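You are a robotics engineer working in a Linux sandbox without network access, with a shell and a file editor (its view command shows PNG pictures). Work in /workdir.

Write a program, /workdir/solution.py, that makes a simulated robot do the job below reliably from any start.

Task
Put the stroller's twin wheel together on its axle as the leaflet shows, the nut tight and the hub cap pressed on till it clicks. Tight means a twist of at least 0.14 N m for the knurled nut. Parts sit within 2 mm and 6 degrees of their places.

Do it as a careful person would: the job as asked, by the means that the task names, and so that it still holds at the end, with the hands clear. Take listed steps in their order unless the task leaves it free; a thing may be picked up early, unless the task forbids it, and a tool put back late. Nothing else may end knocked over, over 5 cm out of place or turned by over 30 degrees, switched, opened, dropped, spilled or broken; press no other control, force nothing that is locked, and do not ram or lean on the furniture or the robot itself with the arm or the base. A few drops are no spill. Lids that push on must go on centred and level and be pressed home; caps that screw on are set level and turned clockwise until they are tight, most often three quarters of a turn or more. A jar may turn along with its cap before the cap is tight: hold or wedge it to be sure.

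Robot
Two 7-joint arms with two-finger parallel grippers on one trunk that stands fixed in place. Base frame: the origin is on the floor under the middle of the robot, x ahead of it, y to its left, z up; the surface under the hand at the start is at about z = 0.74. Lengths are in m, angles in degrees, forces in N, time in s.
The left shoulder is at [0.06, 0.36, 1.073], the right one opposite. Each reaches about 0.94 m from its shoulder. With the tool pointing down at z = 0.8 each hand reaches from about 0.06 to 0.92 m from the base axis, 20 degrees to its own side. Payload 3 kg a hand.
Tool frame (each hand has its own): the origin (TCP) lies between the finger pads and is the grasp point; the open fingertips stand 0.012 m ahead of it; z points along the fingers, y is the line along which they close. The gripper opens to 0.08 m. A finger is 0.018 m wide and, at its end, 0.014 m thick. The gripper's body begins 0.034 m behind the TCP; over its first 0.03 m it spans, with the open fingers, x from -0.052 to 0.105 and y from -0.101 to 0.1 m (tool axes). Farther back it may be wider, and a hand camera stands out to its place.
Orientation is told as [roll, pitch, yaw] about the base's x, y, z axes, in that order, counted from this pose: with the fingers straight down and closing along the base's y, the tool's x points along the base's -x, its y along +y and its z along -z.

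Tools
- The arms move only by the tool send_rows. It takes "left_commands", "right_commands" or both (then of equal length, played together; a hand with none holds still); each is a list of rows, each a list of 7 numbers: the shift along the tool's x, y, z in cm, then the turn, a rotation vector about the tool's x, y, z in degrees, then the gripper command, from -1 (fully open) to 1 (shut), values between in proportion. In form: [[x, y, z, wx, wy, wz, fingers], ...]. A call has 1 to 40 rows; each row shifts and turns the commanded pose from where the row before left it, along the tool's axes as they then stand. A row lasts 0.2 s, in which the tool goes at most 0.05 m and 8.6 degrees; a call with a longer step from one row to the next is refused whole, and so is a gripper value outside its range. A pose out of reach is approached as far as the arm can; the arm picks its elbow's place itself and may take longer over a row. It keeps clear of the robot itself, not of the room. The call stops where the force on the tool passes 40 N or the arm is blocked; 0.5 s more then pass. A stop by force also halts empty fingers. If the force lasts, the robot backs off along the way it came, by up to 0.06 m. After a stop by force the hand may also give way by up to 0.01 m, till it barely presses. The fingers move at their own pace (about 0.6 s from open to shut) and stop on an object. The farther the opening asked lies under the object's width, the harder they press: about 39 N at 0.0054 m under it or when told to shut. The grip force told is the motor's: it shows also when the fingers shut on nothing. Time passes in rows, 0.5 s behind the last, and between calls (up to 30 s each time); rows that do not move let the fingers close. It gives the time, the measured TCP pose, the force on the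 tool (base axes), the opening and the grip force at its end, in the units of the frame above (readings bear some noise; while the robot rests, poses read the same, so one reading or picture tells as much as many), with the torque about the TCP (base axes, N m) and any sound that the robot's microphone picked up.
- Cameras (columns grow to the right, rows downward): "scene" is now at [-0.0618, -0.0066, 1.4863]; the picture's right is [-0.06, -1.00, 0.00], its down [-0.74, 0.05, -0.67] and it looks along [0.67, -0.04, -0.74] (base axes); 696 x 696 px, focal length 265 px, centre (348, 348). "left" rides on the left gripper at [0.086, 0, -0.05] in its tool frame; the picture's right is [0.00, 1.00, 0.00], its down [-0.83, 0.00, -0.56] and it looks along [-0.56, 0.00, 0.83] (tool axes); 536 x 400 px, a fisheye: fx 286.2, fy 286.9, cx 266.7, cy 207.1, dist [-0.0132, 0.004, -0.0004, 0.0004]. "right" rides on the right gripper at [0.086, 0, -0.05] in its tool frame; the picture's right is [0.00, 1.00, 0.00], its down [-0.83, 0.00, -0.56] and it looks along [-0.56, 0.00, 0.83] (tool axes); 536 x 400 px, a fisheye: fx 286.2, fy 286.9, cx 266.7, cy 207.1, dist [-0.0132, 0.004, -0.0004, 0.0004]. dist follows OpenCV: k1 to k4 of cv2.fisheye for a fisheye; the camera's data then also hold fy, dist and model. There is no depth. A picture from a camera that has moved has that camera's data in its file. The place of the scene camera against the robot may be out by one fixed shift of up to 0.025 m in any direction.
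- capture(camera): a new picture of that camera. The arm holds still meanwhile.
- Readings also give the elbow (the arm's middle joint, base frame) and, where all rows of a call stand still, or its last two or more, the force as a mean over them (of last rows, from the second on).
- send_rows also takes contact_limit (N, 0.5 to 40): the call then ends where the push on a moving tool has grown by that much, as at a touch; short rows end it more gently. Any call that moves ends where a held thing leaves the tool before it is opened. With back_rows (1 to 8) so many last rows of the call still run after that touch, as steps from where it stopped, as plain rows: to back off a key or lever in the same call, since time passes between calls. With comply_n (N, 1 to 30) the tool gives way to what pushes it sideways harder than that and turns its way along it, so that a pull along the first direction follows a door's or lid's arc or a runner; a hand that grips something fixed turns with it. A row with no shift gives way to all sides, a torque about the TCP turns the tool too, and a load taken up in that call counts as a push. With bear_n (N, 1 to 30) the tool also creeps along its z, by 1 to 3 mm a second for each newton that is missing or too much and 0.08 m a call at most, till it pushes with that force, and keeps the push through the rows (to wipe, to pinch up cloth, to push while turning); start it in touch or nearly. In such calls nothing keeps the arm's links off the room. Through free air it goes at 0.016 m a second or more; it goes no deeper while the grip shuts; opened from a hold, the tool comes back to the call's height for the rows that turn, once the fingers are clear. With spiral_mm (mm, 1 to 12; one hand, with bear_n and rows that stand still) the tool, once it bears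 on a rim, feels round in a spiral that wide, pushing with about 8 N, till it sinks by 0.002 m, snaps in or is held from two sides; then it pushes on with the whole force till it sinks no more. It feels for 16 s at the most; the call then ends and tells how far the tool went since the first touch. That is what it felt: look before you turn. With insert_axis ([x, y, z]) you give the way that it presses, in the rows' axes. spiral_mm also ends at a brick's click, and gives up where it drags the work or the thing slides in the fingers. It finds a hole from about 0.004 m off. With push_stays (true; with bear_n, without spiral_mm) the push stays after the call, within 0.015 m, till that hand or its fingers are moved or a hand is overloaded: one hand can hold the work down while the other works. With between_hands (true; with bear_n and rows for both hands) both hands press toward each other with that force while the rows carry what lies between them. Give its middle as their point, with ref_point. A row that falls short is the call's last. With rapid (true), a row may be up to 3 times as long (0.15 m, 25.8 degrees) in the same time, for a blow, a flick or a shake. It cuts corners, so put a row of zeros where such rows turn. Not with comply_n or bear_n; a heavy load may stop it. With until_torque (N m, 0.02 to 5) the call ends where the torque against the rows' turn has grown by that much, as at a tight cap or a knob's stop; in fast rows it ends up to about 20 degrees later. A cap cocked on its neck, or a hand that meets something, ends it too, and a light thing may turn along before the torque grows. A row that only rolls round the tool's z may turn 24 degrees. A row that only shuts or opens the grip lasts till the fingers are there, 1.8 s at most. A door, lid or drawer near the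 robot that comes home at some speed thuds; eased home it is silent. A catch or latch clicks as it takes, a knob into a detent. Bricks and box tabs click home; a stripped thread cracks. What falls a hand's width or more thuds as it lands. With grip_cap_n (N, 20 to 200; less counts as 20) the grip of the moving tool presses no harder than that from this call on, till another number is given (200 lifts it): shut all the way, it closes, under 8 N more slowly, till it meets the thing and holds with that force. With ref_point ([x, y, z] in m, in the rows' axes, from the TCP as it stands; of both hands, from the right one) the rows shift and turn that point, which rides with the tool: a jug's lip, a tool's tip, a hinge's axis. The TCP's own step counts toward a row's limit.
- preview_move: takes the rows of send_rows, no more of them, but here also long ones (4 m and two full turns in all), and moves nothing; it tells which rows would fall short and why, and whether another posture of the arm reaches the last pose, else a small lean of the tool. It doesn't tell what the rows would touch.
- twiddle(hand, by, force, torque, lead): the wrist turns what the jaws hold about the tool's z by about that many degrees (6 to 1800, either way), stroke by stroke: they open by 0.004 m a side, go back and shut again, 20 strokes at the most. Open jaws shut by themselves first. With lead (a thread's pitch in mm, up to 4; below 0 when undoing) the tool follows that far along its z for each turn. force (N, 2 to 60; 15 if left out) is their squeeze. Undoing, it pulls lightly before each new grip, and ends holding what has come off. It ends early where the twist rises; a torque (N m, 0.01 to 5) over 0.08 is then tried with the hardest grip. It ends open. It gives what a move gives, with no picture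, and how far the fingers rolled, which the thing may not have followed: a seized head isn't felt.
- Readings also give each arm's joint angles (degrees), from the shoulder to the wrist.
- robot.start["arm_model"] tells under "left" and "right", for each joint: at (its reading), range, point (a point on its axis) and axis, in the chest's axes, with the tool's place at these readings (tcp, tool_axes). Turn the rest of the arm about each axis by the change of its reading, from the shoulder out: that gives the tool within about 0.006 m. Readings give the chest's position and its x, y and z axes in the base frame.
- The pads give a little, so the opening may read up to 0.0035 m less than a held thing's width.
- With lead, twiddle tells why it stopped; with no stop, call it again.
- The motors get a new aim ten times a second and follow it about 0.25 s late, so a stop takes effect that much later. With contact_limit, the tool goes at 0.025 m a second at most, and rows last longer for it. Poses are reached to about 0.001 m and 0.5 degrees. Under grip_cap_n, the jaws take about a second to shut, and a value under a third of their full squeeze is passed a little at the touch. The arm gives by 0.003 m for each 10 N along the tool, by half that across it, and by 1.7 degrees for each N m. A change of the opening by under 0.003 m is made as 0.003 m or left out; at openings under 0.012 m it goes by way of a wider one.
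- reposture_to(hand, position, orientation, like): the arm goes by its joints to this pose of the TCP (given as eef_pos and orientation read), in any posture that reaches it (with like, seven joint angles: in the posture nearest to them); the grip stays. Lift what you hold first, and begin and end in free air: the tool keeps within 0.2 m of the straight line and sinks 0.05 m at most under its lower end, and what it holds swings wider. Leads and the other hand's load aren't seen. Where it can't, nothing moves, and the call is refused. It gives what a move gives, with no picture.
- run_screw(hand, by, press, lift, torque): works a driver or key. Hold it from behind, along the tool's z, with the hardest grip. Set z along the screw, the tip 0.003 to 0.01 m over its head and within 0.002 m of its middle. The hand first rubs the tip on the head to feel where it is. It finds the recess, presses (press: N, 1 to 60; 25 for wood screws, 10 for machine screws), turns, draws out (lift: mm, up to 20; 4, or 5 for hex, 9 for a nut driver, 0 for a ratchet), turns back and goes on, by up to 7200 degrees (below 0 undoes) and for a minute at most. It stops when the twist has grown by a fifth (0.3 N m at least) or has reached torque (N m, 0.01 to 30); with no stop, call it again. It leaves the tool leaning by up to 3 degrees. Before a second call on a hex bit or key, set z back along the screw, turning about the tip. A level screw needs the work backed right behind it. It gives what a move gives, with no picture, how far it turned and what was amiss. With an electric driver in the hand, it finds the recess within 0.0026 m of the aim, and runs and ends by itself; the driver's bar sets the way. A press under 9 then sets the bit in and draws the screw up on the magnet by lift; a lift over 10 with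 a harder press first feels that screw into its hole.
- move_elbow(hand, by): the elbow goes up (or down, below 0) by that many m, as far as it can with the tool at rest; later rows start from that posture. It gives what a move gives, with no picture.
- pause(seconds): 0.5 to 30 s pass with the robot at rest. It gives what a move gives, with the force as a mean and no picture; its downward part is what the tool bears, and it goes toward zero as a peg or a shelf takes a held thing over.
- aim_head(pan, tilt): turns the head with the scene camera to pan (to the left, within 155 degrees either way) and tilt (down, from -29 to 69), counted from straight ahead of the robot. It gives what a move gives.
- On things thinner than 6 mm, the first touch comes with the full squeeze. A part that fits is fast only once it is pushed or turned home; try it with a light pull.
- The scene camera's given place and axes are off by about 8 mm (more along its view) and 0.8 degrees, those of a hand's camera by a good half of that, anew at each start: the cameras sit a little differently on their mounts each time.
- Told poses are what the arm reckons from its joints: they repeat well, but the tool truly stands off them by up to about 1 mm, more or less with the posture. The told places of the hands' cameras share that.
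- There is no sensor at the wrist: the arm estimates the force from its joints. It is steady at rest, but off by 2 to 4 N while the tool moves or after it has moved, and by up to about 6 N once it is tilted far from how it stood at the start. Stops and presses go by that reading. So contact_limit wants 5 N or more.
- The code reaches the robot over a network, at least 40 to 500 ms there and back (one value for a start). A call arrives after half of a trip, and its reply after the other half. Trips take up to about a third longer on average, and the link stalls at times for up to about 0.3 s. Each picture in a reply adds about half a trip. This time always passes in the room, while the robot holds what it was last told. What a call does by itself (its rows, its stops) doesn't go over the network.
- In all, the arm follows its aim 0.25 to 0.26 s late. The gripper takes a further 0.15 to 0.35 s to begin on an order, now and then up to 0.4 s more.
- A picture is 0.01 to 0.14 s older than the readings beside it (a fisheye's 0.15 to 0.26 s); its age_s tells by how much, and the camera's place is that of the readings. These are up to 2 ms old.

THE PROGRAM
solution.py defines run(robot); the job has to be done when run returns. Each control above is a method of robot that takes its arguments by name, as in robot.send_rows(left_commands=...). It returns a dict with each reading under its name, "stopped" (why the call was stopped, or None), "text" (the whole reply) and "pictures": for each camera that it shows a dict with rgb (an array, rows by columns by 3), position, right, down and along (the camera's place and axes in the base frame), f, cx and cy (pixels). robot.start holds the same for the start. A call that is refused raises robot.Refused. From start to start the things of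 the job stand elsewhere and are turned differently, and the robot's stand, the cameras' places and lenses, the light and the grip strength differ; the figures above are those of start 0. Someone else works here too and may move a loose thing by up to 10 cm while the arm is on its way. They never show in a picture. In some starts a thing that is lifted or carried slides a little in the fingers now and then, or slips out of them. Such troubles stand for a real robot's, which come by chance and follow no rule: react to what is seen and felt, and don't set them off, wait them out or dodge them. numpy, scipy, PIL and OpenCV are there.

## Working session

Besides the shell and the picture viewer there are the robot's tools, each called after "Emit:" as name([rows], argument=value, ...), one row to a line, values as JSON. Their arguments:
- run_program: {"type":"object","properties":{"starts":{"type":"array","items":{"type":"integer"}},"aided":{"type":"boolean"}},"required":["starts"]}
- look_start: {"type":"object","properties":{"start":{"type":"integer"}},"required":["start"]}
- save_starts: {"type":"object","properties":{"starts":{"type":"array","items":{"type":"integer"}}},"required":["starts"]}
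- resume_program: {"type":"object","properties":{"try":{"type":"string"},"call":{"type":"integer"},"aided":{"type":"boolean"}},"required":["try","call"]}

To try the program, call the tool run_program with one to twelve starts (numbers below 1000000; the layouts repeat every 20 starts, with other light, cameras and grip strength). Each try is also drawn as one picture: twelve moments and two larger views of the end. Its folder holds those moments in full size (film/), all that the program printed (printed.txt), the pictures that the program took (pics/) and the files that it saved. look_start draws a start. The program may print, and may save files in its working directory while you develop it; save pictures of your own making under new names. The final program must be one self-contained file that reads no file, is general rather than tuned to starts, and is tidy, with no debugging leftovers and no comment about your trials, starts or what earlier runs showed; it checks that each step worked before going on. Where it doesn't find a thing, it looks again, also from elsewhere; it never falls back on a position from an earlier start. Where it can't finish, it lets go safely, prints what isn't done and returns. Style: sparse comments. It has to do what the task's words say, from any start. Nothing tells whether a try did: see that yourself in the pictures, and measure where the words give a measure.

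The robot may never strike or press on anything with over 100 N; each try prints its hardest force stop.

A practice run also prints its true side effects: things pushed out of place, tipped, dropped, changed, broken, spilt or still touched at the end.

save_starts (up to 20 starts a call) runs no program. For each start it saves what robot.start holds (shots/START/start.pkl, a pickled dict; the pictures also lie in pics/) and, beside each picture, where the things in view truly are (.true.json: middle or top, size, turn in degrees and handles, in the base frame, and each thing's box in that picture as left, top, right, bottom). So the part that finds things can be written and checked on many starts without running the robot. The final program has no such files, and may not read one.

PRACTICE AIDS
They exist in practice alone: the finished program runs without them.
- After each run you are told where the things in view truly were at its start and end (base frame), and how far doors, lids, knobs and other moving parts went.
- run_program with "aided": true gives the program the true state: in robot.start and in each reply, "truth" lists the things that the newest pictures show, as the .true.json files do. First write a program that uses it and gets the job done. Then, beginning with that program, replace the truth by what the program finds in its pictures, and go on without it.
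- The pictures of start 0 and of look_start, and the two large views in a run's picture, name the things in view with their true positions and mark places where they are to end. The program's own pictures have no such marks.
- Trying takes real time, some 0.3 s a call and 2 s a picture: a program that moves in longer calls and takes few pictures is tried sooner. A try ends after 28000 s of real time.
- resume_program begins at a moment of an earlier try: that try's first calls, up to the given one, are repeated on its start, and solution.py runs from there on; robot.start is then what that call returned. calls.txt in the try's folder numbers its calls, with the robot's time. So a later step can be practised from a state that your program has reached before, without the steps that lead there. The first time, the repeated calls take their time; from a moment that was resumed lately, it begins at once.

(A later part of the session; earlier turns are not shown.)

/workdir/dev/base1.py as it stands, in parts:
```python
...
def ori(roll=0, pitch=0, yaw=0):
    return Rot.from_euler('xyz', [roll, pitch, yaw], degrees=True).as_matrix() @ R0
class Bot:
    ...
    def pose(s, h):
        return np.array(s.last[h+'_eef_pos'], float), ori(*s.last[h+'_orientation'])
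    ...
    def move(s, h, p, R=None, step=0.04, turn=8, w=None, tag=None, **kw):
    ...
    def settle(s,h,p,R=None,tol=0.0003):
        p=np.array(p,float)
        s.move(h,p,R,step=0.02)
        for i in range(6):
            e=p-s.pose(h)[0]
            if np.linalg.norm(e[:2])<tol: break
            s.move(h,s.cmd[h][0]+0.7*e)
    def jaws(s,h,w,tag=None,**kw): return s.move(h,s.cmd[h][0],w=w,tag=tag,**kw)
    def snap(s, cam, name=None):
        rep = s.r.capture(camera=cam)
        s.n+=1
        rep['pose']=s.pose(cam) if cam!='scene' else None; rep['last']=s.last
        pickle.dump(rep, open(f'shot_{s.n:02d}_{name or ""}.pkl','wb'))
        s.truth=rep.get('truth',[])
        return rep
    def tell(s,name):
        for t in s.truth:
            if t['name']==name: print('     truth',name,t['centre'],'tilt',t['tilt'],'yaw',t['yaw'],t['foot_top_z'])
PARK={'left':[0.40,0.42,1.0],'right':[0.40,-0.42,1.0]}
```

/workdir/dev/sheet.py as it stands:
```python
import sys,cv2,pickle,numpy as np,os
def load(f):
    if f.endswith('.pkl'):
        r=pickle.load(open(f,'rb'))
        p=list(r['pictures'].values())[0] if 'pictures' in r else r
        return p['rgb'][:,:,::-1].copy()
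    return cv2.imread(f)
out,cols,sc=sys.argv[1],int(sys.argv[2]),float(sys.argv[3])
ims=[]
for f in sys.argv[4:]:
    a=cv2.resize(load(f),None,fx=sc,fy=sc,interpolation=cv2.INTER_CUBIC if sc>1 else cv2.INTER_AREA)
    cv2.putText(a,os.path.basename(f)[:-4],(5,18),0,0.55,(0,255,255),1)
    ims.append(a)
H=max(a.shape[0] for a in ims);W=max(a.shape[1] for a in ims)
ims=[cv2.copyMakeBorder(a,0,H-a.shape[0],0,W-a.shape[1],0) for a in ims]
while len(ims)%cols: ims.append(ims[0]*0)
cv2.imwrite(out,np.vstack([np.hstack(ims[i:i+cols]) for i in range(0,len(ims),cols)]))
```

Emit:
resume_program(try="009_start0", call=193, aided=true)

```text
start 0: the program ran to its end; ended at 437 s after 23 calls; force stops 0; side effects: none; picture: runs/010_start0/film.png
truly, at the start (base frame, m): axle wheel middle [0.618, -0.015, 0.807], turned -90.0 degrees; brake ring middle [0.481, 0.009, 0.744], turned 44.0 degrees; nylon washer middle [0.573, 0.21, 0.759], turned -90.0 degrees; ball bearing middle [0.643, 0.245, 0.761], turned -90.0 degrees; spacer sleeve middle [0.775, 0.257, 0.761], turned -20.0 degrees; ball bearing middle [0.643, 0.305, 0.761], turned -90.0 degrees; nylon washer middle [0.573, 0.265, 0.759], turned -90.0 degrees; loose wheel middle [0.693, -0.215, 0.763], turned -70.0 degrees; nylon washer middle [0.573, 0.32, 0.759], turned -90.0 degrees; leg bracket middle [0.763, 0.017, 0.766], turned -104.0 degrees; knurled nut middle [0.558, 0.091, 0.756], turned 163.0 degrees; hub cap middle [0.561, -0.407, 0.765], turned -38.0 degrees; blue work board middle [0.658, -0.015, 0.749], turned -90.0 degrees
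truly, at the end (base frame, m): axle wheel middle [0.617, -0.016, 0.807], turned -20.0 degrees; brake ring middle [0.617, -0.017, 0.78], turned 111.0 degrees; loose wheel middle [0.617, -0.016, 0.838], turned -4.0 degrees; nylon washer middle [0.617, -0.016, 0.853], turned -26.0 degrees; leg bracket middle [0.615, -0.016, 0.805], turned -24.0 degrees; knurled nut middle [0.617, -0.016, 0.862], turned -65.0 degrees; hub cap middle [0.561, -0.407, 0.765], turned -38.0 degrees; blue work board middle [0.658, -0.015, 0.749], turned -90.0 degrees; twin wheel leaflet middle [0.939, -0.03, 0.873], turned -90.0 degrees
 [-0.2, -0.5, 179.1] F [0.7, 0.7, 0.0] w 0.0424 0.1  {'fingers rolled': 900.0, 'strokes': 6}
[-0.16, 0.21, 0.07]
     truth knurled nut [0.618, -0.015, 0.866] tilt 0 yaw 43.0 [0.86, 0.872]
     truth axle wheel [0.618, -0.015, 0.807] tilt 0 yaw -92.0 [0.75, 0.864]
     truth loose wheel [0.618, -0.015, 0.838] tilt 0 yaw -73.0 [0.825, 0.851]
 360.6 twiddle l [0.6174, -0.0152, 0.875] [-0.5, -0.4, 179.7] F [0.4, -0.1, 0.3] w 0.0433 0.0  {'fingers rolled': 900.0, 'strokes': 6}
[0.23, 0.02, -0.11]
     truth knurled nut [0.617, -0.016, 0.863] tilt 0 yaw -135.0 [0.857, 0.869]
     truth axle wheel [0.617, -0.016, 0.807] tilt 0 yaw -93.0 [0.75, 0.864]
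     truth loose wheel [0.618, -0.016, 0.838] tilt 0 yaw -74.0 [0.825, 0.851]
 423.9 twiddle l [0.617, -0.0162, 0.874] [-1.0, 0.6, -83.0] F [1.9, 1.0, 0.6] w 0.0424 0.0 the twist at the wrist rose to the torque asked for {'fingers rolled': 680.0, 'strokes': 6}
[0.06, 0.16, -0.07]
     truth knurled nut [0.617, -0.017, 0.862] tilt 0 yaw -61.0 [0.856, 0.868]
     truth axle wheel [0.617, -0.017, 0.807] tilt 0 yaw -17.0 [0.75, 0.864]
     truth loose wheel [0.617, -0.016, 0.838] tilt 0 yaw -1.0 [0.825, 0.851]
 437.0 twiddle l [0.6171, -0.0155, 0.8739] [-0.8, 0.6, -86.9] F [1.2, 0.4, 0.3] w 0.0395 0.0 the twist at the wrist rose to the torque asked for {'fingers rolled': 2.0, 'strokes': 2}
[0.09, 0.16, 0.03]
     truth knurled nut [0.617, -0.016, 0.862] tilt 0 yaw -65.0 [0.856, 0.868]
     truth axle wheel [0.617, -0.016, 0.807] tilt 0 yaw -20.0 [0.75, 0.864]
     truth loose wheel [0.617, -0.016, 0.838] tilt 0 yaw -4.0 [0.825, 0.851]
time_s: 437.0
left_eef_pos: [0.6171, -0.0155, 0.8739]
left_orientation: [-0.8, 0.6, -86.9]
left_wrist_force: [1.2, 0.4, 0.3]
left_mean force: [1.26, 0.54, 0.32]
left_moment: [0.09, 0.16, 0.03]
left_grip_width: 0.0395
left_grasp_force: 0.0
left_joint angles: [18.0, 36.9, 18.4, 97.2, -14.5, 49.3, -44.3]
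left_elbow: [0.292, 0.2569, 1.2791]
right_eef_pos: [0.399, -0.4192, 1.001]
right_orientation: [-0.1, 0.1, -0.2]
right_wrist_force: [1.0, -0.4, -2.3]
right_mean force: [1.04, -0.31, -2.3]
right_moment: [0.02, 0.12, 0.01]
right_grip_width: 0.0458
right_grasp_force: 0.0
right_joint angles: [11.0, -33.4, -21.8, 160.0, -15.0, 52.6, 2.0]
right_elbow: [-0.0419, -0.4109, 1.3789]
chest position: [-0.0, -0.0001, 1.0729]
chest axes: [[1.0, 0.0, 0.0], [0.0, 1.0, 0.0], [0.0, 0.0, 1.0]]
head pan, tilt: [-3.7, 48.1]
fingers rolled: 2.0
strokes: 2
stopped: the twist at the wrist rose to the torque asked for
```

```bash
cd /workdir; R=$(ls -d runs/*|tail -1); echo $R; head -26 $R/printed.txt | cut -c1-420;  python3 dev/sheet.py dev/a.png 3 0.8 $R/shot*.pkl
```

```text
runs/010_start0
 229.4 at nut l [0.5586, 0.0911, 0.7664] [-0.2, 0.0, -59.9] F [1.3, 0.6, 0.8] w 0.0437 0.1  
 231.1 grip l [0.5585, 0.0911, 0.7663] [-0.2, 0.0, -59.9] F [1.7, 1.0, 1.1] w 0.0271 39.1  
     truth knurled nut [0.618, -0.015, 0.911] tilt 1 yaw -138.0 [0.905, 0.917]
 242.7 down l [0.6188, -0.0146, 0.8798] [0.1, 0.1, 0.0] F [0.2, 2.4, 0.0] w 0.0271 39.3 stopped in row 3 (left hand): the force on the tool changed by as much as was asked; the commanded pose now lies on the row's line, as far along as the tool got 
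     truth knurled nut [0.618, -0.015, 0.869] tilt 0 yaw -137.0 [0.863, 0.875]
 296.8 twiddle l [0.6188, -0.0148, 0.8772] [-0.2, -0.5, 179.1] F [0.7, 0.7, 0.0] w 0.0424 0.1  {'fingers rolled': 900.0, 'strokes': 6}
[-0.16, 0.21, 0.07]
     truth knurled nut [0.618, -0.015, 0.866] tilt 0 yaw 43.0 [0.86, 0.872]
     truth axle wheel [0.618, -0.015, 0.807] tilt 0 yaw -92.0 [0.75, 0.864]
     truth loose wheel [0.618, -0.015, 0.838] tilt 0 yaw -73.0 [0.825, 0.851]
 360.6 twiddle l [0.6174, -0.0152, 0.875] [-0.5, -0.4, 179.7] F [0.4, -0.1, 0.3] w 0.0433 0.0  {'fingers rolled': 900.0, 'strokes': 6}
[0.23, 0.02, -0.11]
     truth knurled nut [0.617, -0.016, 0.863] tilt 0 yaw -135.0 [0.857, 0.869]
     truth axle wheel [0.617, -0.016, 0.807] tilt 0 yaw -93.0 [0.75, 0.864]
     truth loose wheel [0.618, -0.016, 0.838] tilt 0 yaw -74.0 [0.825, 0.851]
 423.9 twiddle l [0.617, -0.0162, 0.874] [-1.0, 0.6, -83.0] F [1.9, 1.0, 0.6] w 0.0424 0.0 the twist at the wrist rose to the torque asked for {'fingers rolled': 680.0, 'strokes': 6}
[0.06, 0.16, -0.07]
     truth knurled nut [0.617, -0.017, 0.862] tilt 0 yaw -61.0 [0.856, 0.868]
     truth axle wheel [0.617, -0.017, 0.807] tilt 0 yaw -17.0 [0.75, 0.864]
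     truth loose wheel [0.617, -0.016, 0.838] tilt 0 yaw -1.0 [0.825, 0.851]
 437.0 twiddle l [0.6171, -0.0155, 0.8739] [-0.8, 0.6, -86.9] F [1.2, 0.4, 0.3] w 0.0395 0.0 the twist at the wrist rose to the torque asked for {'fingers rolled': 2.0, 'strokes': 2}
[0.09, 0.16, 0.03]
     truth knurled nut [0.617, -0.016, 0.862] tilt 0 yaw -65.0 [0.856, 0.868]
     truth axle wheel [0.617, -0.016, 0.807] tilt 0 yaw -20.0 [0.75, 0.864]
     truth loose wheel [0.617, -0.016, 0.838] tilt 0 yaw -4.0 [0.825, 0.851]
time_s: 437.0
```

View /workdir/dev/a.png

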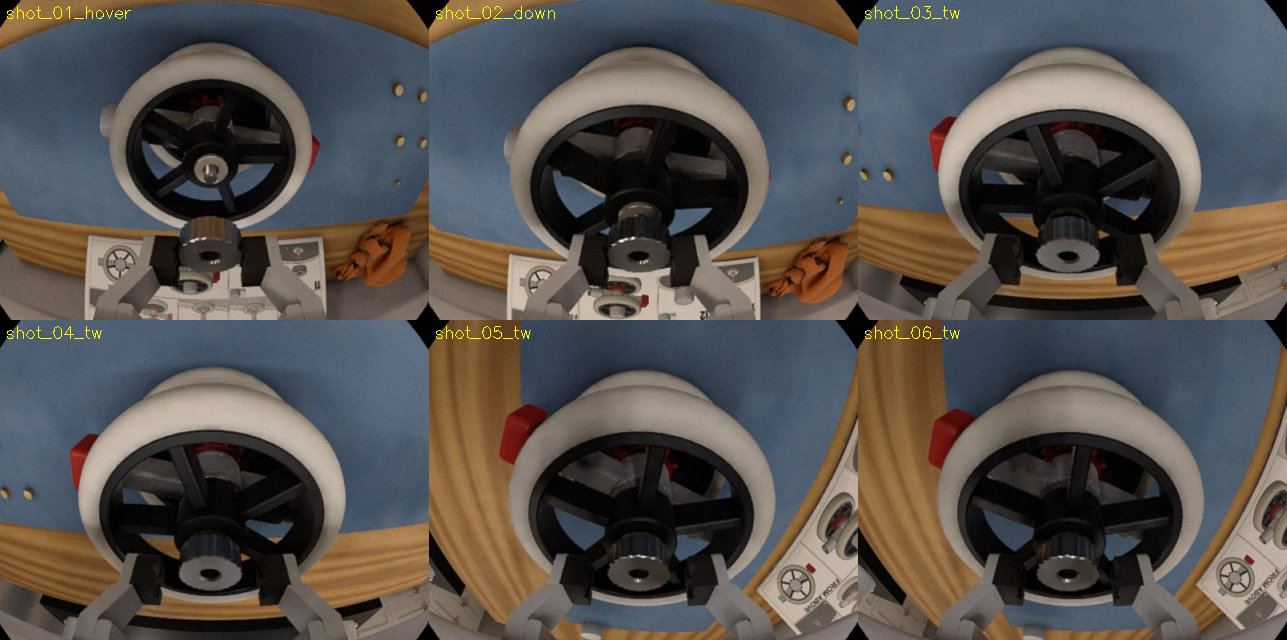

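```bash
cd /workdir; grep -n twiddle runs/010_start0/calls.txt
cat dev/base1.py > solution.py; cat >> solution.py <<'E'
def run(robot):
    b = Bot(robot); h='left'
    def state(tag):
        L=b.last; b.cmd[h]=b.pose(h)
        b.snap(h,'t'); d={t['name']:t for t in b.truth}
        print(tag,L['time_s'],L['left_eef_pos'],L['left_orientation'],'Fz',L['left_wrist_force'][2],'Mz',L['left_moment'][2],'nut',d['knurled nut']['yaw'],d['knurled nut']['foot_top_z'][0],'axle',d['axle wheel']['yaw'],d['axle wheel']['centre'][:2],'rel',(d['knurled nut']['yaw']-d['axle wheel']['yaw'])%360,(L['stopped'] or '')[:110],[k for k in L if 'sound' in k or 'heard' in k])
    print(robot.start['text'][-300:])
    def back():
        b.jaws(h,0.04)
        p,R=b.pose(h)
        y=b.last['left_joint angles'][6]
        n=int(np.ceil(abs(y-80)/24))
        b.last=robot.send_rows(left_commands=[[0,0,0,0,0,float(y-80)/n,0]]*n); b.cmd[h]=b.pose(h)
        print('j7',b.last['left_joint angles'][6])
        b.move(h,[0.617,-0.016,b.pose(h)[0][2]],ori(0,0,b.last['left_orientation'][2]))
        b.jaws(h,0)
    back(); state('start')
    for k in range(2):
        for i in range(4):
            b.last=robot.send_rows(left_commands=[[0,0,0,0,0,0,1]]*3+[[0,0,0,0,0,6,1]]*10,bear_n=12,until_torque=0.25); state('turn')
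        back()
    for tq in (0.3,0.5,0.8):
        b.last=robot.send_rows(left_commands=[[0,0,0,0,0,0,1]]*3+[[0,0,0,0,0,3,1]]*20,bear_n=20,until_torque=tq); state(f'tq {tq}')
        b.jaws(h,0.04); b.jaws(h,0)
E
```

```text
209:209 296.8 s twiddle
211:211 360.6 s twiddle
213:213 423.9 s twiddle
215:215 437.0 s twiddle
```

Emit:
resume_program(try="010_start0", call=212, aided=true)

```text
start 0: the program ran to its end; ended at 425 s after 41 calls; force stops 0; side effects: sw nut is still touched; picture: runs/011_start0/film.png
truly, at the start (base frame, m): axle wheel middle [0.618, -0.015, 0.807], turned -90.0 degrees; brake ring middle [0.481, 0.009, 0.744], turned 44.0 degrees; nylon washer middle [0.573, 0.21, 0.759], turned -90.0 degrees; ball bearing middle [0.643, 0.245, 0.761], turned -90.0 degrees; spacer sleeve middle [0.775, 0.257, 0.761], turned -20.0 degrees; ball bearing middle [0.643, 0.305, 0.761], turned -90.0 degrees; nylon washer middle [0.573, 0.265, 0.759], turned -90.0 degrees; loose wheel middle [0.693, -0.215, 0.763], turned -70.0 degrees; nylon washer middle [0.573, 0.32, 0.759], turned -90.0 degrees; leg bracket middle [0.763, 0.017, 0.766], turned -104.0 degrees; knurled nut middle [0.558, 0.091, 0.756], turned 163.0 degrees; hub cap middle [0.561, -0.407, 0.765], turned -38.0 degrees; blue work board middle [0.658, -0.015, 0.749], turned -90.0 degrees
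truly, at the end (base frame, m): axle wheel middle [0.618, -0.015, 0.807], turned -93.0 degrees; brake ring middle [0.617, -0.016, 0.78], turned 38.0 degrees; loose wheel middle [0.618, -0.015, 0.838], turned -80.0 degrees; nylon washer middle [0.618, -0.015, 0.853], turned -102.0 degrees; leg bracket middle [0.618, -0.014, 0.805], turned -104.0 degrees; knurled nut middle [0.618, -0.015, 0.862], turned -140.0 degrees; hub cap middle [0.561, -0.407, 0.765], turned -38.0 degrees; blue work board middle [0.658, -0.015, 0.749], turned -90.0 degrees; twin wheel leaflet middle [0.939, -0.03, 0.873], turned -90.0 degrees
taken
j7 62.0
start 367.0 [0.6172, -0.0153, 0.8746] [-0.2, -0.1, 28.9] Fz -0.1 Mz -0.03 nut -128.0 0.857 axle -93.0 [0.617, -0.016] rel 325.0  []
turn 370.9 [0.6173, -0.0151, 0.8742] [0.0, -0.4, -30.9] Fz 11.1 Mz -0.11 nut 172.0 0.857 axle -93.0 [0.617, -0.016] rel 265.0  []
turn 374.9 [0.6175, -0.0151, 0.8739] [0.3, -0.3, -77.2] Fz 2.0 Mz -0.01 nut 126.0 0.857 axle -93.0 [0.618, -0.016] rel 219.0 stopped in row 12 (left hand): the torque grew by the amount asked; the commanded pose is now the measured one []
turn 378.5 [0.6176, -0.0152, 0.8734] [0.4, 0.3, -137.1] Fz 12.6 Mz -0.11 nut 66.0 0.857 axle -93.0 [0.618, -0.016] rel 159.0  []
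turn 380.9 [0.6177, -0.0152, 0.8733] [0.4, 0.3, -150.7] Fz 1.5 Mz 0.04 nut 52.0 0.857 axle -93.0 [0.618, -0.016] rel 145.0 stopped in row 6 (left hand): the torque grew by the amount asked; the commanded pose is now the measured one []
j7 63.9
turn 390.2 [0.617, -0.0149, 0.8727] [0.1, 0.0, -29.2] Fz 13.0 Mz 0.08 nut -7.0 0.856 axle -93.0 [0.618, -0.016] rel 86.0  []
turn 393.8 [0.6178, -0.0148, 0.8725] [0.0, 0.1, -89.2] Fz 11.8 Mz 0.03 nut -67.0 0.856 axle -93.0 [0.618, -0.016] rel 26.0  []
turn 397.3 [0.6182, -0.0151, 0.8721] [0.0, 0.3, -149.1] Fz 15.2 Mz 0.09 nut -127.0 0.856 axle -93.0 [0.618, -0.016] rel 326.0  []
turn 399.9 [0.6183, -0.0152, 0.8717] [-0.1, 0.2, -163.9] Fz 1.0 Mz -0.01 nut -140.0 0.856 axle -93.0 [0.618, -0.016] rel 313.0 stopped in row 7 (left hand): the torque grew by the amount asked; the commanded pose is now the measured one []
j7 62.9
tq 0.3 408.5 [0.617, -0.0156, 0.8676] [0.1, -0.4, 16.6] Fz 2.0 Mz -0.07 nut -140.0 0.856 axle -93.0 [0.618, -0.016] rel 313.0 stopped in row 10 (left hand): the torque grew by the amount asked; the commanded pose is now the measured one []
tq 0.5 412.9 [0.6171, -0.0156, 0.8676] [-0.1, -0.6, 15.9] Fz 1.4 Mz 0.11 nut -140.0 0.856 axle -93.0 [0.618, -0.016] rel 313.0 stopped in row 5 (left hand): the torque grew by the amount asked; the commanded pose is now the measured one []
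tq 0.8 421.5 [0.6218, -0.0172, 0.8635] [0.0, -1.0, -29.2] Fz 2.0 Mz 0.02 nut -140.0 0.856 axle -93.0 [0.618, -0.015] rel 313.0 stopped in row 20 (left hand): the torque grew by the amount asked; the commanded pose is now the measured one []
```

```bash
cd /workdir; sed -n 232,242p runs/011_start0/calls.txt
cat dev/base1.py > solution.py; cat >> solution.py <<'E'
def run(robot):
    b = Bot(robot); h='left'
    b.last=robot.pause(seconds=0.5)
    b.jaws(h,0.044); b.move(h,[0.618,-0.015,0.93]); b.move(h,[0.55,0.2,0.97],ori(0,0,-80)); b.move(h,PARK[h],ori())
    h='right'; c=[0.561,-0.407]; A=[0.618,-0.015]
    b.move(h,[*c,0.92],ori(),w=0.06); b.settle(h,[*c,0.80]); b.move(h,[*c,0.777],step=0.005,contact_limit=6); b.jaws(h,0,tag='grip')
    b.move(h,[*c,0.93]); b.move(h,[*A,0.93]); b.snap(h,'hover'); b.tell('hub cap')
    b.settle(h,[*A,0.90])
    for lim in (6,10,15,20,30):
        b.move(h,[*A,0.865],step=0.002,contact_limit=lim,tag=f'down{lim}'); b.snap(h,'down'); b.tell('hub cap')
        if 'click' in b.last['text']: print(b.last['text'][-400:]); break
    b.jaws(h,0.06); b.move(h,[*A,0.93]); b.snap(h,'after'); b.tell('hub cap')
    # probe the hand's outline against the top tyre
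    for yaw,z,d in ((0,0.79,0.09),(0,0.765,0.09),(90,0.79,0.15)):
        a=np.array([t for t in b.truth if t['name']=='axle wheel'][0]['centre'])
        b.move(h,[a[0]-0.2,a[1]-0.05,0.93],ori(0,0,yaw),w=0.0); b.move(h,[a[0]-0.2,a[1],z]); b.move(h,[a[0]-d,a[1],z],step=0.005,contact_limit=10,tag='probe')
        b.move(h,b.pose(h)[0]-[0.1,0,0]);b.move(h,[a[0]-0.1,a[1],0.95],ori()); b.snap(h,'p'); b.tell('axle wheel')
    a=np.array([t for t in b.truth if t['name']=='axle wheel'][0]['centre'])
    b.move(h,[a[0],a[1],0.93],w=0.07); b.move(h,[a[0],a[1],0.872],step=0.01); b.jaws(h,0,tag='g'); b.move(h,[a[0],a[1]-0.12,0.872],step=0.01); b.jaws(h,0.07); b.move(h,[a[0],a[1]-0.12,0.95])
E
```

```text
232 393.8 s send_rows
233 393.9 s capture
234 397.3 s send_rows
235 397.5 s capture
236 399.9 s send_rows
237 400.0 s capture
238 401.4 s send_rows
239 403.8 s send_rows
240 404.7 s send_rows
241 406.0 s send_rows
242 408.5 s send_rows
```

Emit:
resume_program(try="011_start0", call=237, aided=true)

```text
start 0: the program ran to its end; ended at 492 s after 58 calls; force stops 0; side effects: none; picture: runs/012_start0/film.png
truly, at the start (base frame, m): axle wheel middle [0.618, -0.015, 0.807], turned -90.0 degrees; brake ring middle [0.481, 0.009, 0.744], turned 44.0 degrees; nylon washer middle [0.573, 0.21, 0.759], turned -90.0 degrees; ball bearing middle [0.643, 0.245, 0.761], turned -90.0 degrees; spacer sleeve middle [0.775, 0.257, 0.761], turned -20.0 degrees; ball bearing middle [0.643, 0.305, 0.761], turned -90.0 degrees; nylon washer middle [0.573, 0.265, 0.759], turned -90.0 degrees; loose wheel middle [0.693, -0.215, 0.763], turned -70.0 degrees; nylon washer middle [0.573, 0.32, 0.759], turned -90.0 degrees; leg bracket middle [0.763, 0.017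, 0.766], turned -104.0 degrees; knurled nut middle [0.558, 0.091, 0.756], turned 163.0 degrees; hub cap middle [0.561, -0.407, 0.765], turned -38.0 degrees; blue work board middle [0.658, -0.015, 0.749], turned -90.0 degrees
truly, at the end (base frame, m): axle wheel middle [0.616, -0.119, 0.807], turned -19.0 degrees; brake ring middle [0.616, -0.12, 0.78], turned 112.0 degrees; loose wheel middle [0.615, -0.119, 0.838], turned -80.0 degrees; nylon washer middle [0.615, -0.119, 0.853], turned -103.0 degrees; leg bracket middle [0.615, -0.119, 0.805], turned -29.0 degrees; knurled nut middle [0.616, -0.119, 0.862], turned -66.0 degrees; hub cap middle [0.615, -0.119, 0.859], turned -45.0 degrees; blue work board middle [0.658, -0.015, 0.749], turned -90.0 degrees; twin wheel leaflet middle [0.939, -0.03, 0.873], turned -90.0 degrees
.015, 0.863] tilt 0 yaw -38.0 [0.849, 0.878]
 435.1 down10 r [0.6182, -0.0155, 0.8721] [-0.1, 0.1, 0.1] F [0.6, -1.6, 0.5] w 0.043 38.6 stopped in row 6 (right hand): the force on the tool changed by as much as was asked; the commanded pose now lies on the row's line, as far along as the tool got 
     truth hub cap [0.619, -0.015, 0.86] tilt 0 yaw -38.0 [0.846, 0.875]
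 437.4 down15 r [0.6178, -0.0156, 0.871] [0.0, 0.1, 0.1] F [0.1, -0.7, -1.0] w 0.043 39.2 stopped in row 4 (right hand): the force on the tool changed by as much as was asked; the commanded pose now lies on the row's line, as far along as the tool got {'heard': 'snap'}
     truth hub cap [0.618, -0.015, 0.859] tilt 0 yaw -38.0 [0.844, 0.874]
 439.1 down20 r [0.6179, -0.0155, 0.8709] [-0.1, 0.1, 0.0] F [-4.8, -5.3, 10.8] w 0.043 38.6  
     truth hub cap [0.618, -0.015, 0.859] tilt 0 yaw -38.0 [0.844, 0.874]
 440.6 down30 r [0.6183, -0.0156, 0.8702] [0.1, -0.1, 0.2] F [-8.3, -7.8, 20.7] w 0.0428 39.1  
     truth hub cap [0.618, -0.015, 0.859] tilt 1 yaw -39.0 [0.844, 0.874]
 444.3 off [ 0.618 -0.015  0.93 ] r [0.6179, -0.0135, 0.9185] [0.0, -0.2, 0.1] F [0.1, -0.1, -2.1] w 0.0598 0.0  
     truth hub cap [0.618, -0.016, 0.859] tilt 0 yaw -39.0 [0.845, 0.874]
 453.2 probe r [0.5, -0.0139, 0.7912] [0.0, -0.1, 0.1] F [-0.9, -0.3, -0.6] w 0.0 26.4 stopped in row 19 (right hand): the force on the tool changed by as much as was asked; the commanded pose now lies on the row's line, as far along as the tool got 
     truth axle wheel [0.622, -0.015, 0.807] tilt 0 yaw -94.0 [0.75, 0.864]
 464.0 probe r [0.5067, -0.0158, 0.7639] [-0.1, 0.1, -0.2] F [-0.5, 0.2, -0.5] w 0.0 26.0 stopped in row 20 (right hand): the force on the tool changed by as much as was asked; the commanded pose now lies on the row's line, as far along as the tool got 
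     truth axle wheel [0.633, -0.015, 0.807] tilt 0 yaw -94.0 [0.75, 0.864]
 474.8 probe r [0.4821, -0.0152, 0.7894] [-0.1, 0.0, 90.2] F [-5.7, -1.1, -0.2] w 0.0 26.5  
     truth axle wheel [0.651, -0.017, 0.807] tilt 0 yaw -93.0 [0.75, 0.864]
 484.5 g r [0.6522, -0.0173, 0.871] [0.1, 0.1, 0.0] F [0.9, 1.2, -0.4] w 0.0428 39.0  
 487.6 off [ 0.651 -0.137  0.872] r [0.6518, -0.1313, 0.8834] [1.4, 0.1, 0.2] F [-8.5, 5.2, 20.1] w 0.0426 38.2  
 490.4 off [ 0.6518 -0.1313  0.8834] r [0.6505, -0.1294, 0.8831] [1.2, 0.1, 0.3] F [-0.4, -0.8, -1.7] w 0.0697 0.1  
 491.5 off [ 0.651 -0.137  0.95 ] r [0.6532, -0.1436, 0.9379] [0.3, 0.1, 0.2] F [0.2, -0.6, -1.6] w 0.0697 0.1
```

```bash
cd /workdir; R=$(ls -d runs/*|tail -1); echo $R; head -12 $R/printed.txt | cut -c1-250;  python3 dev/sheet.py dev/a.png 4 0.7 $R/shot*.pkl
```

```text
runs/012_start0
 418.2 grip r [0.5607, -0.4068, 0.7771] [-0.1, 0.2, -0.2] F [0.2, -1.1, -0.9] w 0.043 38.4  
     truth hub cap [0.618, -0.014, 0.918] tilt 0 yaw -38.0 [0.903, 0.933]
 432.8 down6 r [0.6179, -0.0155, 0.8752] [0.0, 0.1, 0.1] F [-0.1, -1.8, -1.0] w 0.043 39.1 stopped in row 16 (right hand): the force on the tool changed by as much as was asked; the commanded pose now lies on the row's line, as far along as the tool 
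     truth hub cap [0.618, -0.015, 0.863] tilt 0 yaw -38.0 [0.849, 0.878]
 435.1 down10 r [0.6182, -0.0155, 0.8721] [-0.1, 0.1, 0.1] F [0.6, -1.6, 0.5] w 0.043 38.6 stopped in row 6 (right hand): the force on the tool changed by as much as was asked; the commanded pose now lies on the row's line, as far along as the tool g
     truth hub cap [0.619, -0.015, 0.86] tilt 0 yaw -38.0 [0.846, 0.875]
 437.4 down15 r [0.6178, -0.0156, 0.871] [0.0, 0.1, 0.1] F [0.1, -0.7, -1.0] w 0.043 39.2 stopped in row 4 (right hand): the force on the tool changed by as much as was asked; the commanded pose now lies on the row's line, as far along as the tool go
     truth hub cap [0.618, -0.015, 0.859] tilt 0 yaw -38.0 [0.844, 0.874]
 439.1 down20 r [0.6179, -0.0155, 0.8709] [-0.1, 0.1, 0.0] F [-4.8, -5.3, 10.8] w 0.043 38.6  
     truth hub cap [0.618, -0.015, 0.859] tilt 0 yaw -38.0 [0.844, 0.874]
 440.6 down30 r [0.6183, -0.0156, 0.8702] [0.1, -0.1, 0.2] F [-8.3, -7.8, 20.7] w 0.0428 39.1  
     truth hub cap [0.618, -0.015, 0.859] tilt 1 yaw -39.0 [0.844, 0.874]
```

View /workdir/dev/a.png

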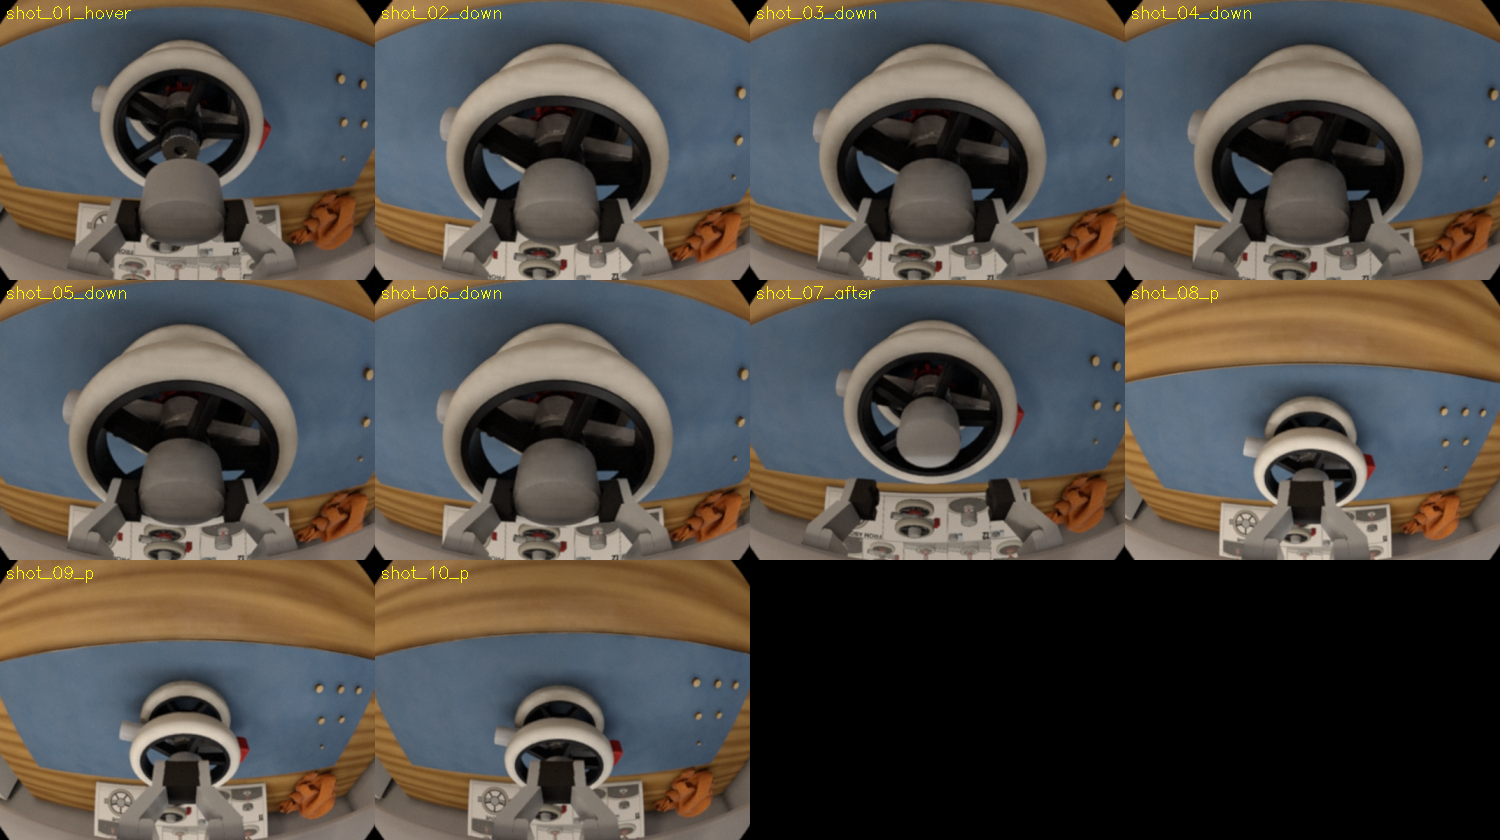

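```bash
cd /workdir
cat dev/base1.py > solution.py; cat >> solution.py <<'E'
def reach(h,p,R):
    d=np.array(p)-0.207*R[:,2]-[0.06,0.36 if h=='left' else -0.36,1.073]
    a=d@R[:,2]; return np.hypot(a,np.sqrt(d@d-a*a)-0.088)
def run(robot):
    b = Bot(robot); D=[]; T={}
    def note(tr):
        for t in tr:
            if 'size' in t: T[(t['name'],tuple(np.round(t['centre'],2)) if t['name'] in('nylon washer','ball bearing') else 0)]=t
    note(robot.start['truth'])
    def snap(h,tag):
        b.last=robot.send_rows(**{h+'_commands':[[0,0,0,0,0,0,b.grip[h]]]})
        r=robot.capture(camera=h); D.append(dict(tag=tag,hand=h,pic=r['pictures'][h],pose=b.pose(h),truth=r['truth'])); note(r['truth'])
    def turn(h,p,y0,y1):
        for y in np.linspace(y0,y1,int(abs(y1-y0)//120)+2)[1:]: b.move(h,p,ori(0,0,y))
    for h,s,y in (('right',-1,-0.26),('left',1,0.22)):
        b.move(h,[0.66,y,1.0],ori()); snap(h,'far'); b.move(h,[0.40,y,1.02]); snap(h,'near'); b.move(h,PARK[h])
    A=np.array(T['axle wheel',0]['centre']); B=np.array(T['blue work board',0]['centre'])
    touch={}
    for h,s in (('right',-1),('left',1)):
        y0=0
        for yaw,dx,dy,z in ((45,0,0,0.90),(-45,0,0,0.90),(-135,0,0,0.90),(-90,0.0,0.0,1.0),(0,-0.03,0.09,0.96),(0,0.03,-0.09,0.96),(0,0,0,0.90)):
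            turn(h,[A[0]+dx,A[1]+dy,z],y0,yaw*s); y0=yaw*s; snap(h,'cal')
        for (name,k),t in list(T.items()):
            c=np.array(t['centre'])
            if name in('axle wheel','blue work board','twin wheel leaflet') or (c[1]>-0.03)!=(h=='left'): continue
            if name in('nylon washer','ball bearing') and c[1]>B[1]+0.27: continue
            p=np.array([c[0],c[1],t['foot_top_z'][1]+0.07])
            if np.hypot(*(c-A)[:2])<0.125 or np.hypot(*(c-A-[0.08,0,0])[:2])<0.12: p[2]=0.86
            while reach(h,[p[0],p[1],0.9],ori())>0.70 or reach(h,p,ori())>0.70 or p[0]>B[0]+0.11: p[0]-=0.005
            b.move(h,[*b.cmd[h][0][:2],0.9]); b.move(h,[*p[:2],0.9]); b.move(h,p,step=0.02); snap(h,name)
        b.move(h,[*b.cmd[h][0][:2],0.92])
        b.move(h,[B[0]-0.2,0.2*s+0.02,0.92],w=0); b.move(h,[B[0]-0.2,0.2*s+0.02,0.765]); b.move(h,[B[0]-0.2,0.2*s+0.02,0.745],step=0.004,contact_limit=6)
        z1=b.pose(h)[0][2]
        b.last=robot.send_rows(**{h+'_commands':[[0,0,0,0,0,0,1]]*5},bear_n=6); touch[h]=(z1,b.pose(h)[0][2]); b.cmd[h]=b.pose(h)
        b.move(h,[*b.cmd[h][0][:2],0.92],ori(),w=0.08); b.move(h,PARK[h])
    print(touch)
    pickle.dump(dict(views=D,touch=touch,truth=list(T.values()),start=robot.start),open('data.pkl','wb'))
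E
```

```text
(no output)
```

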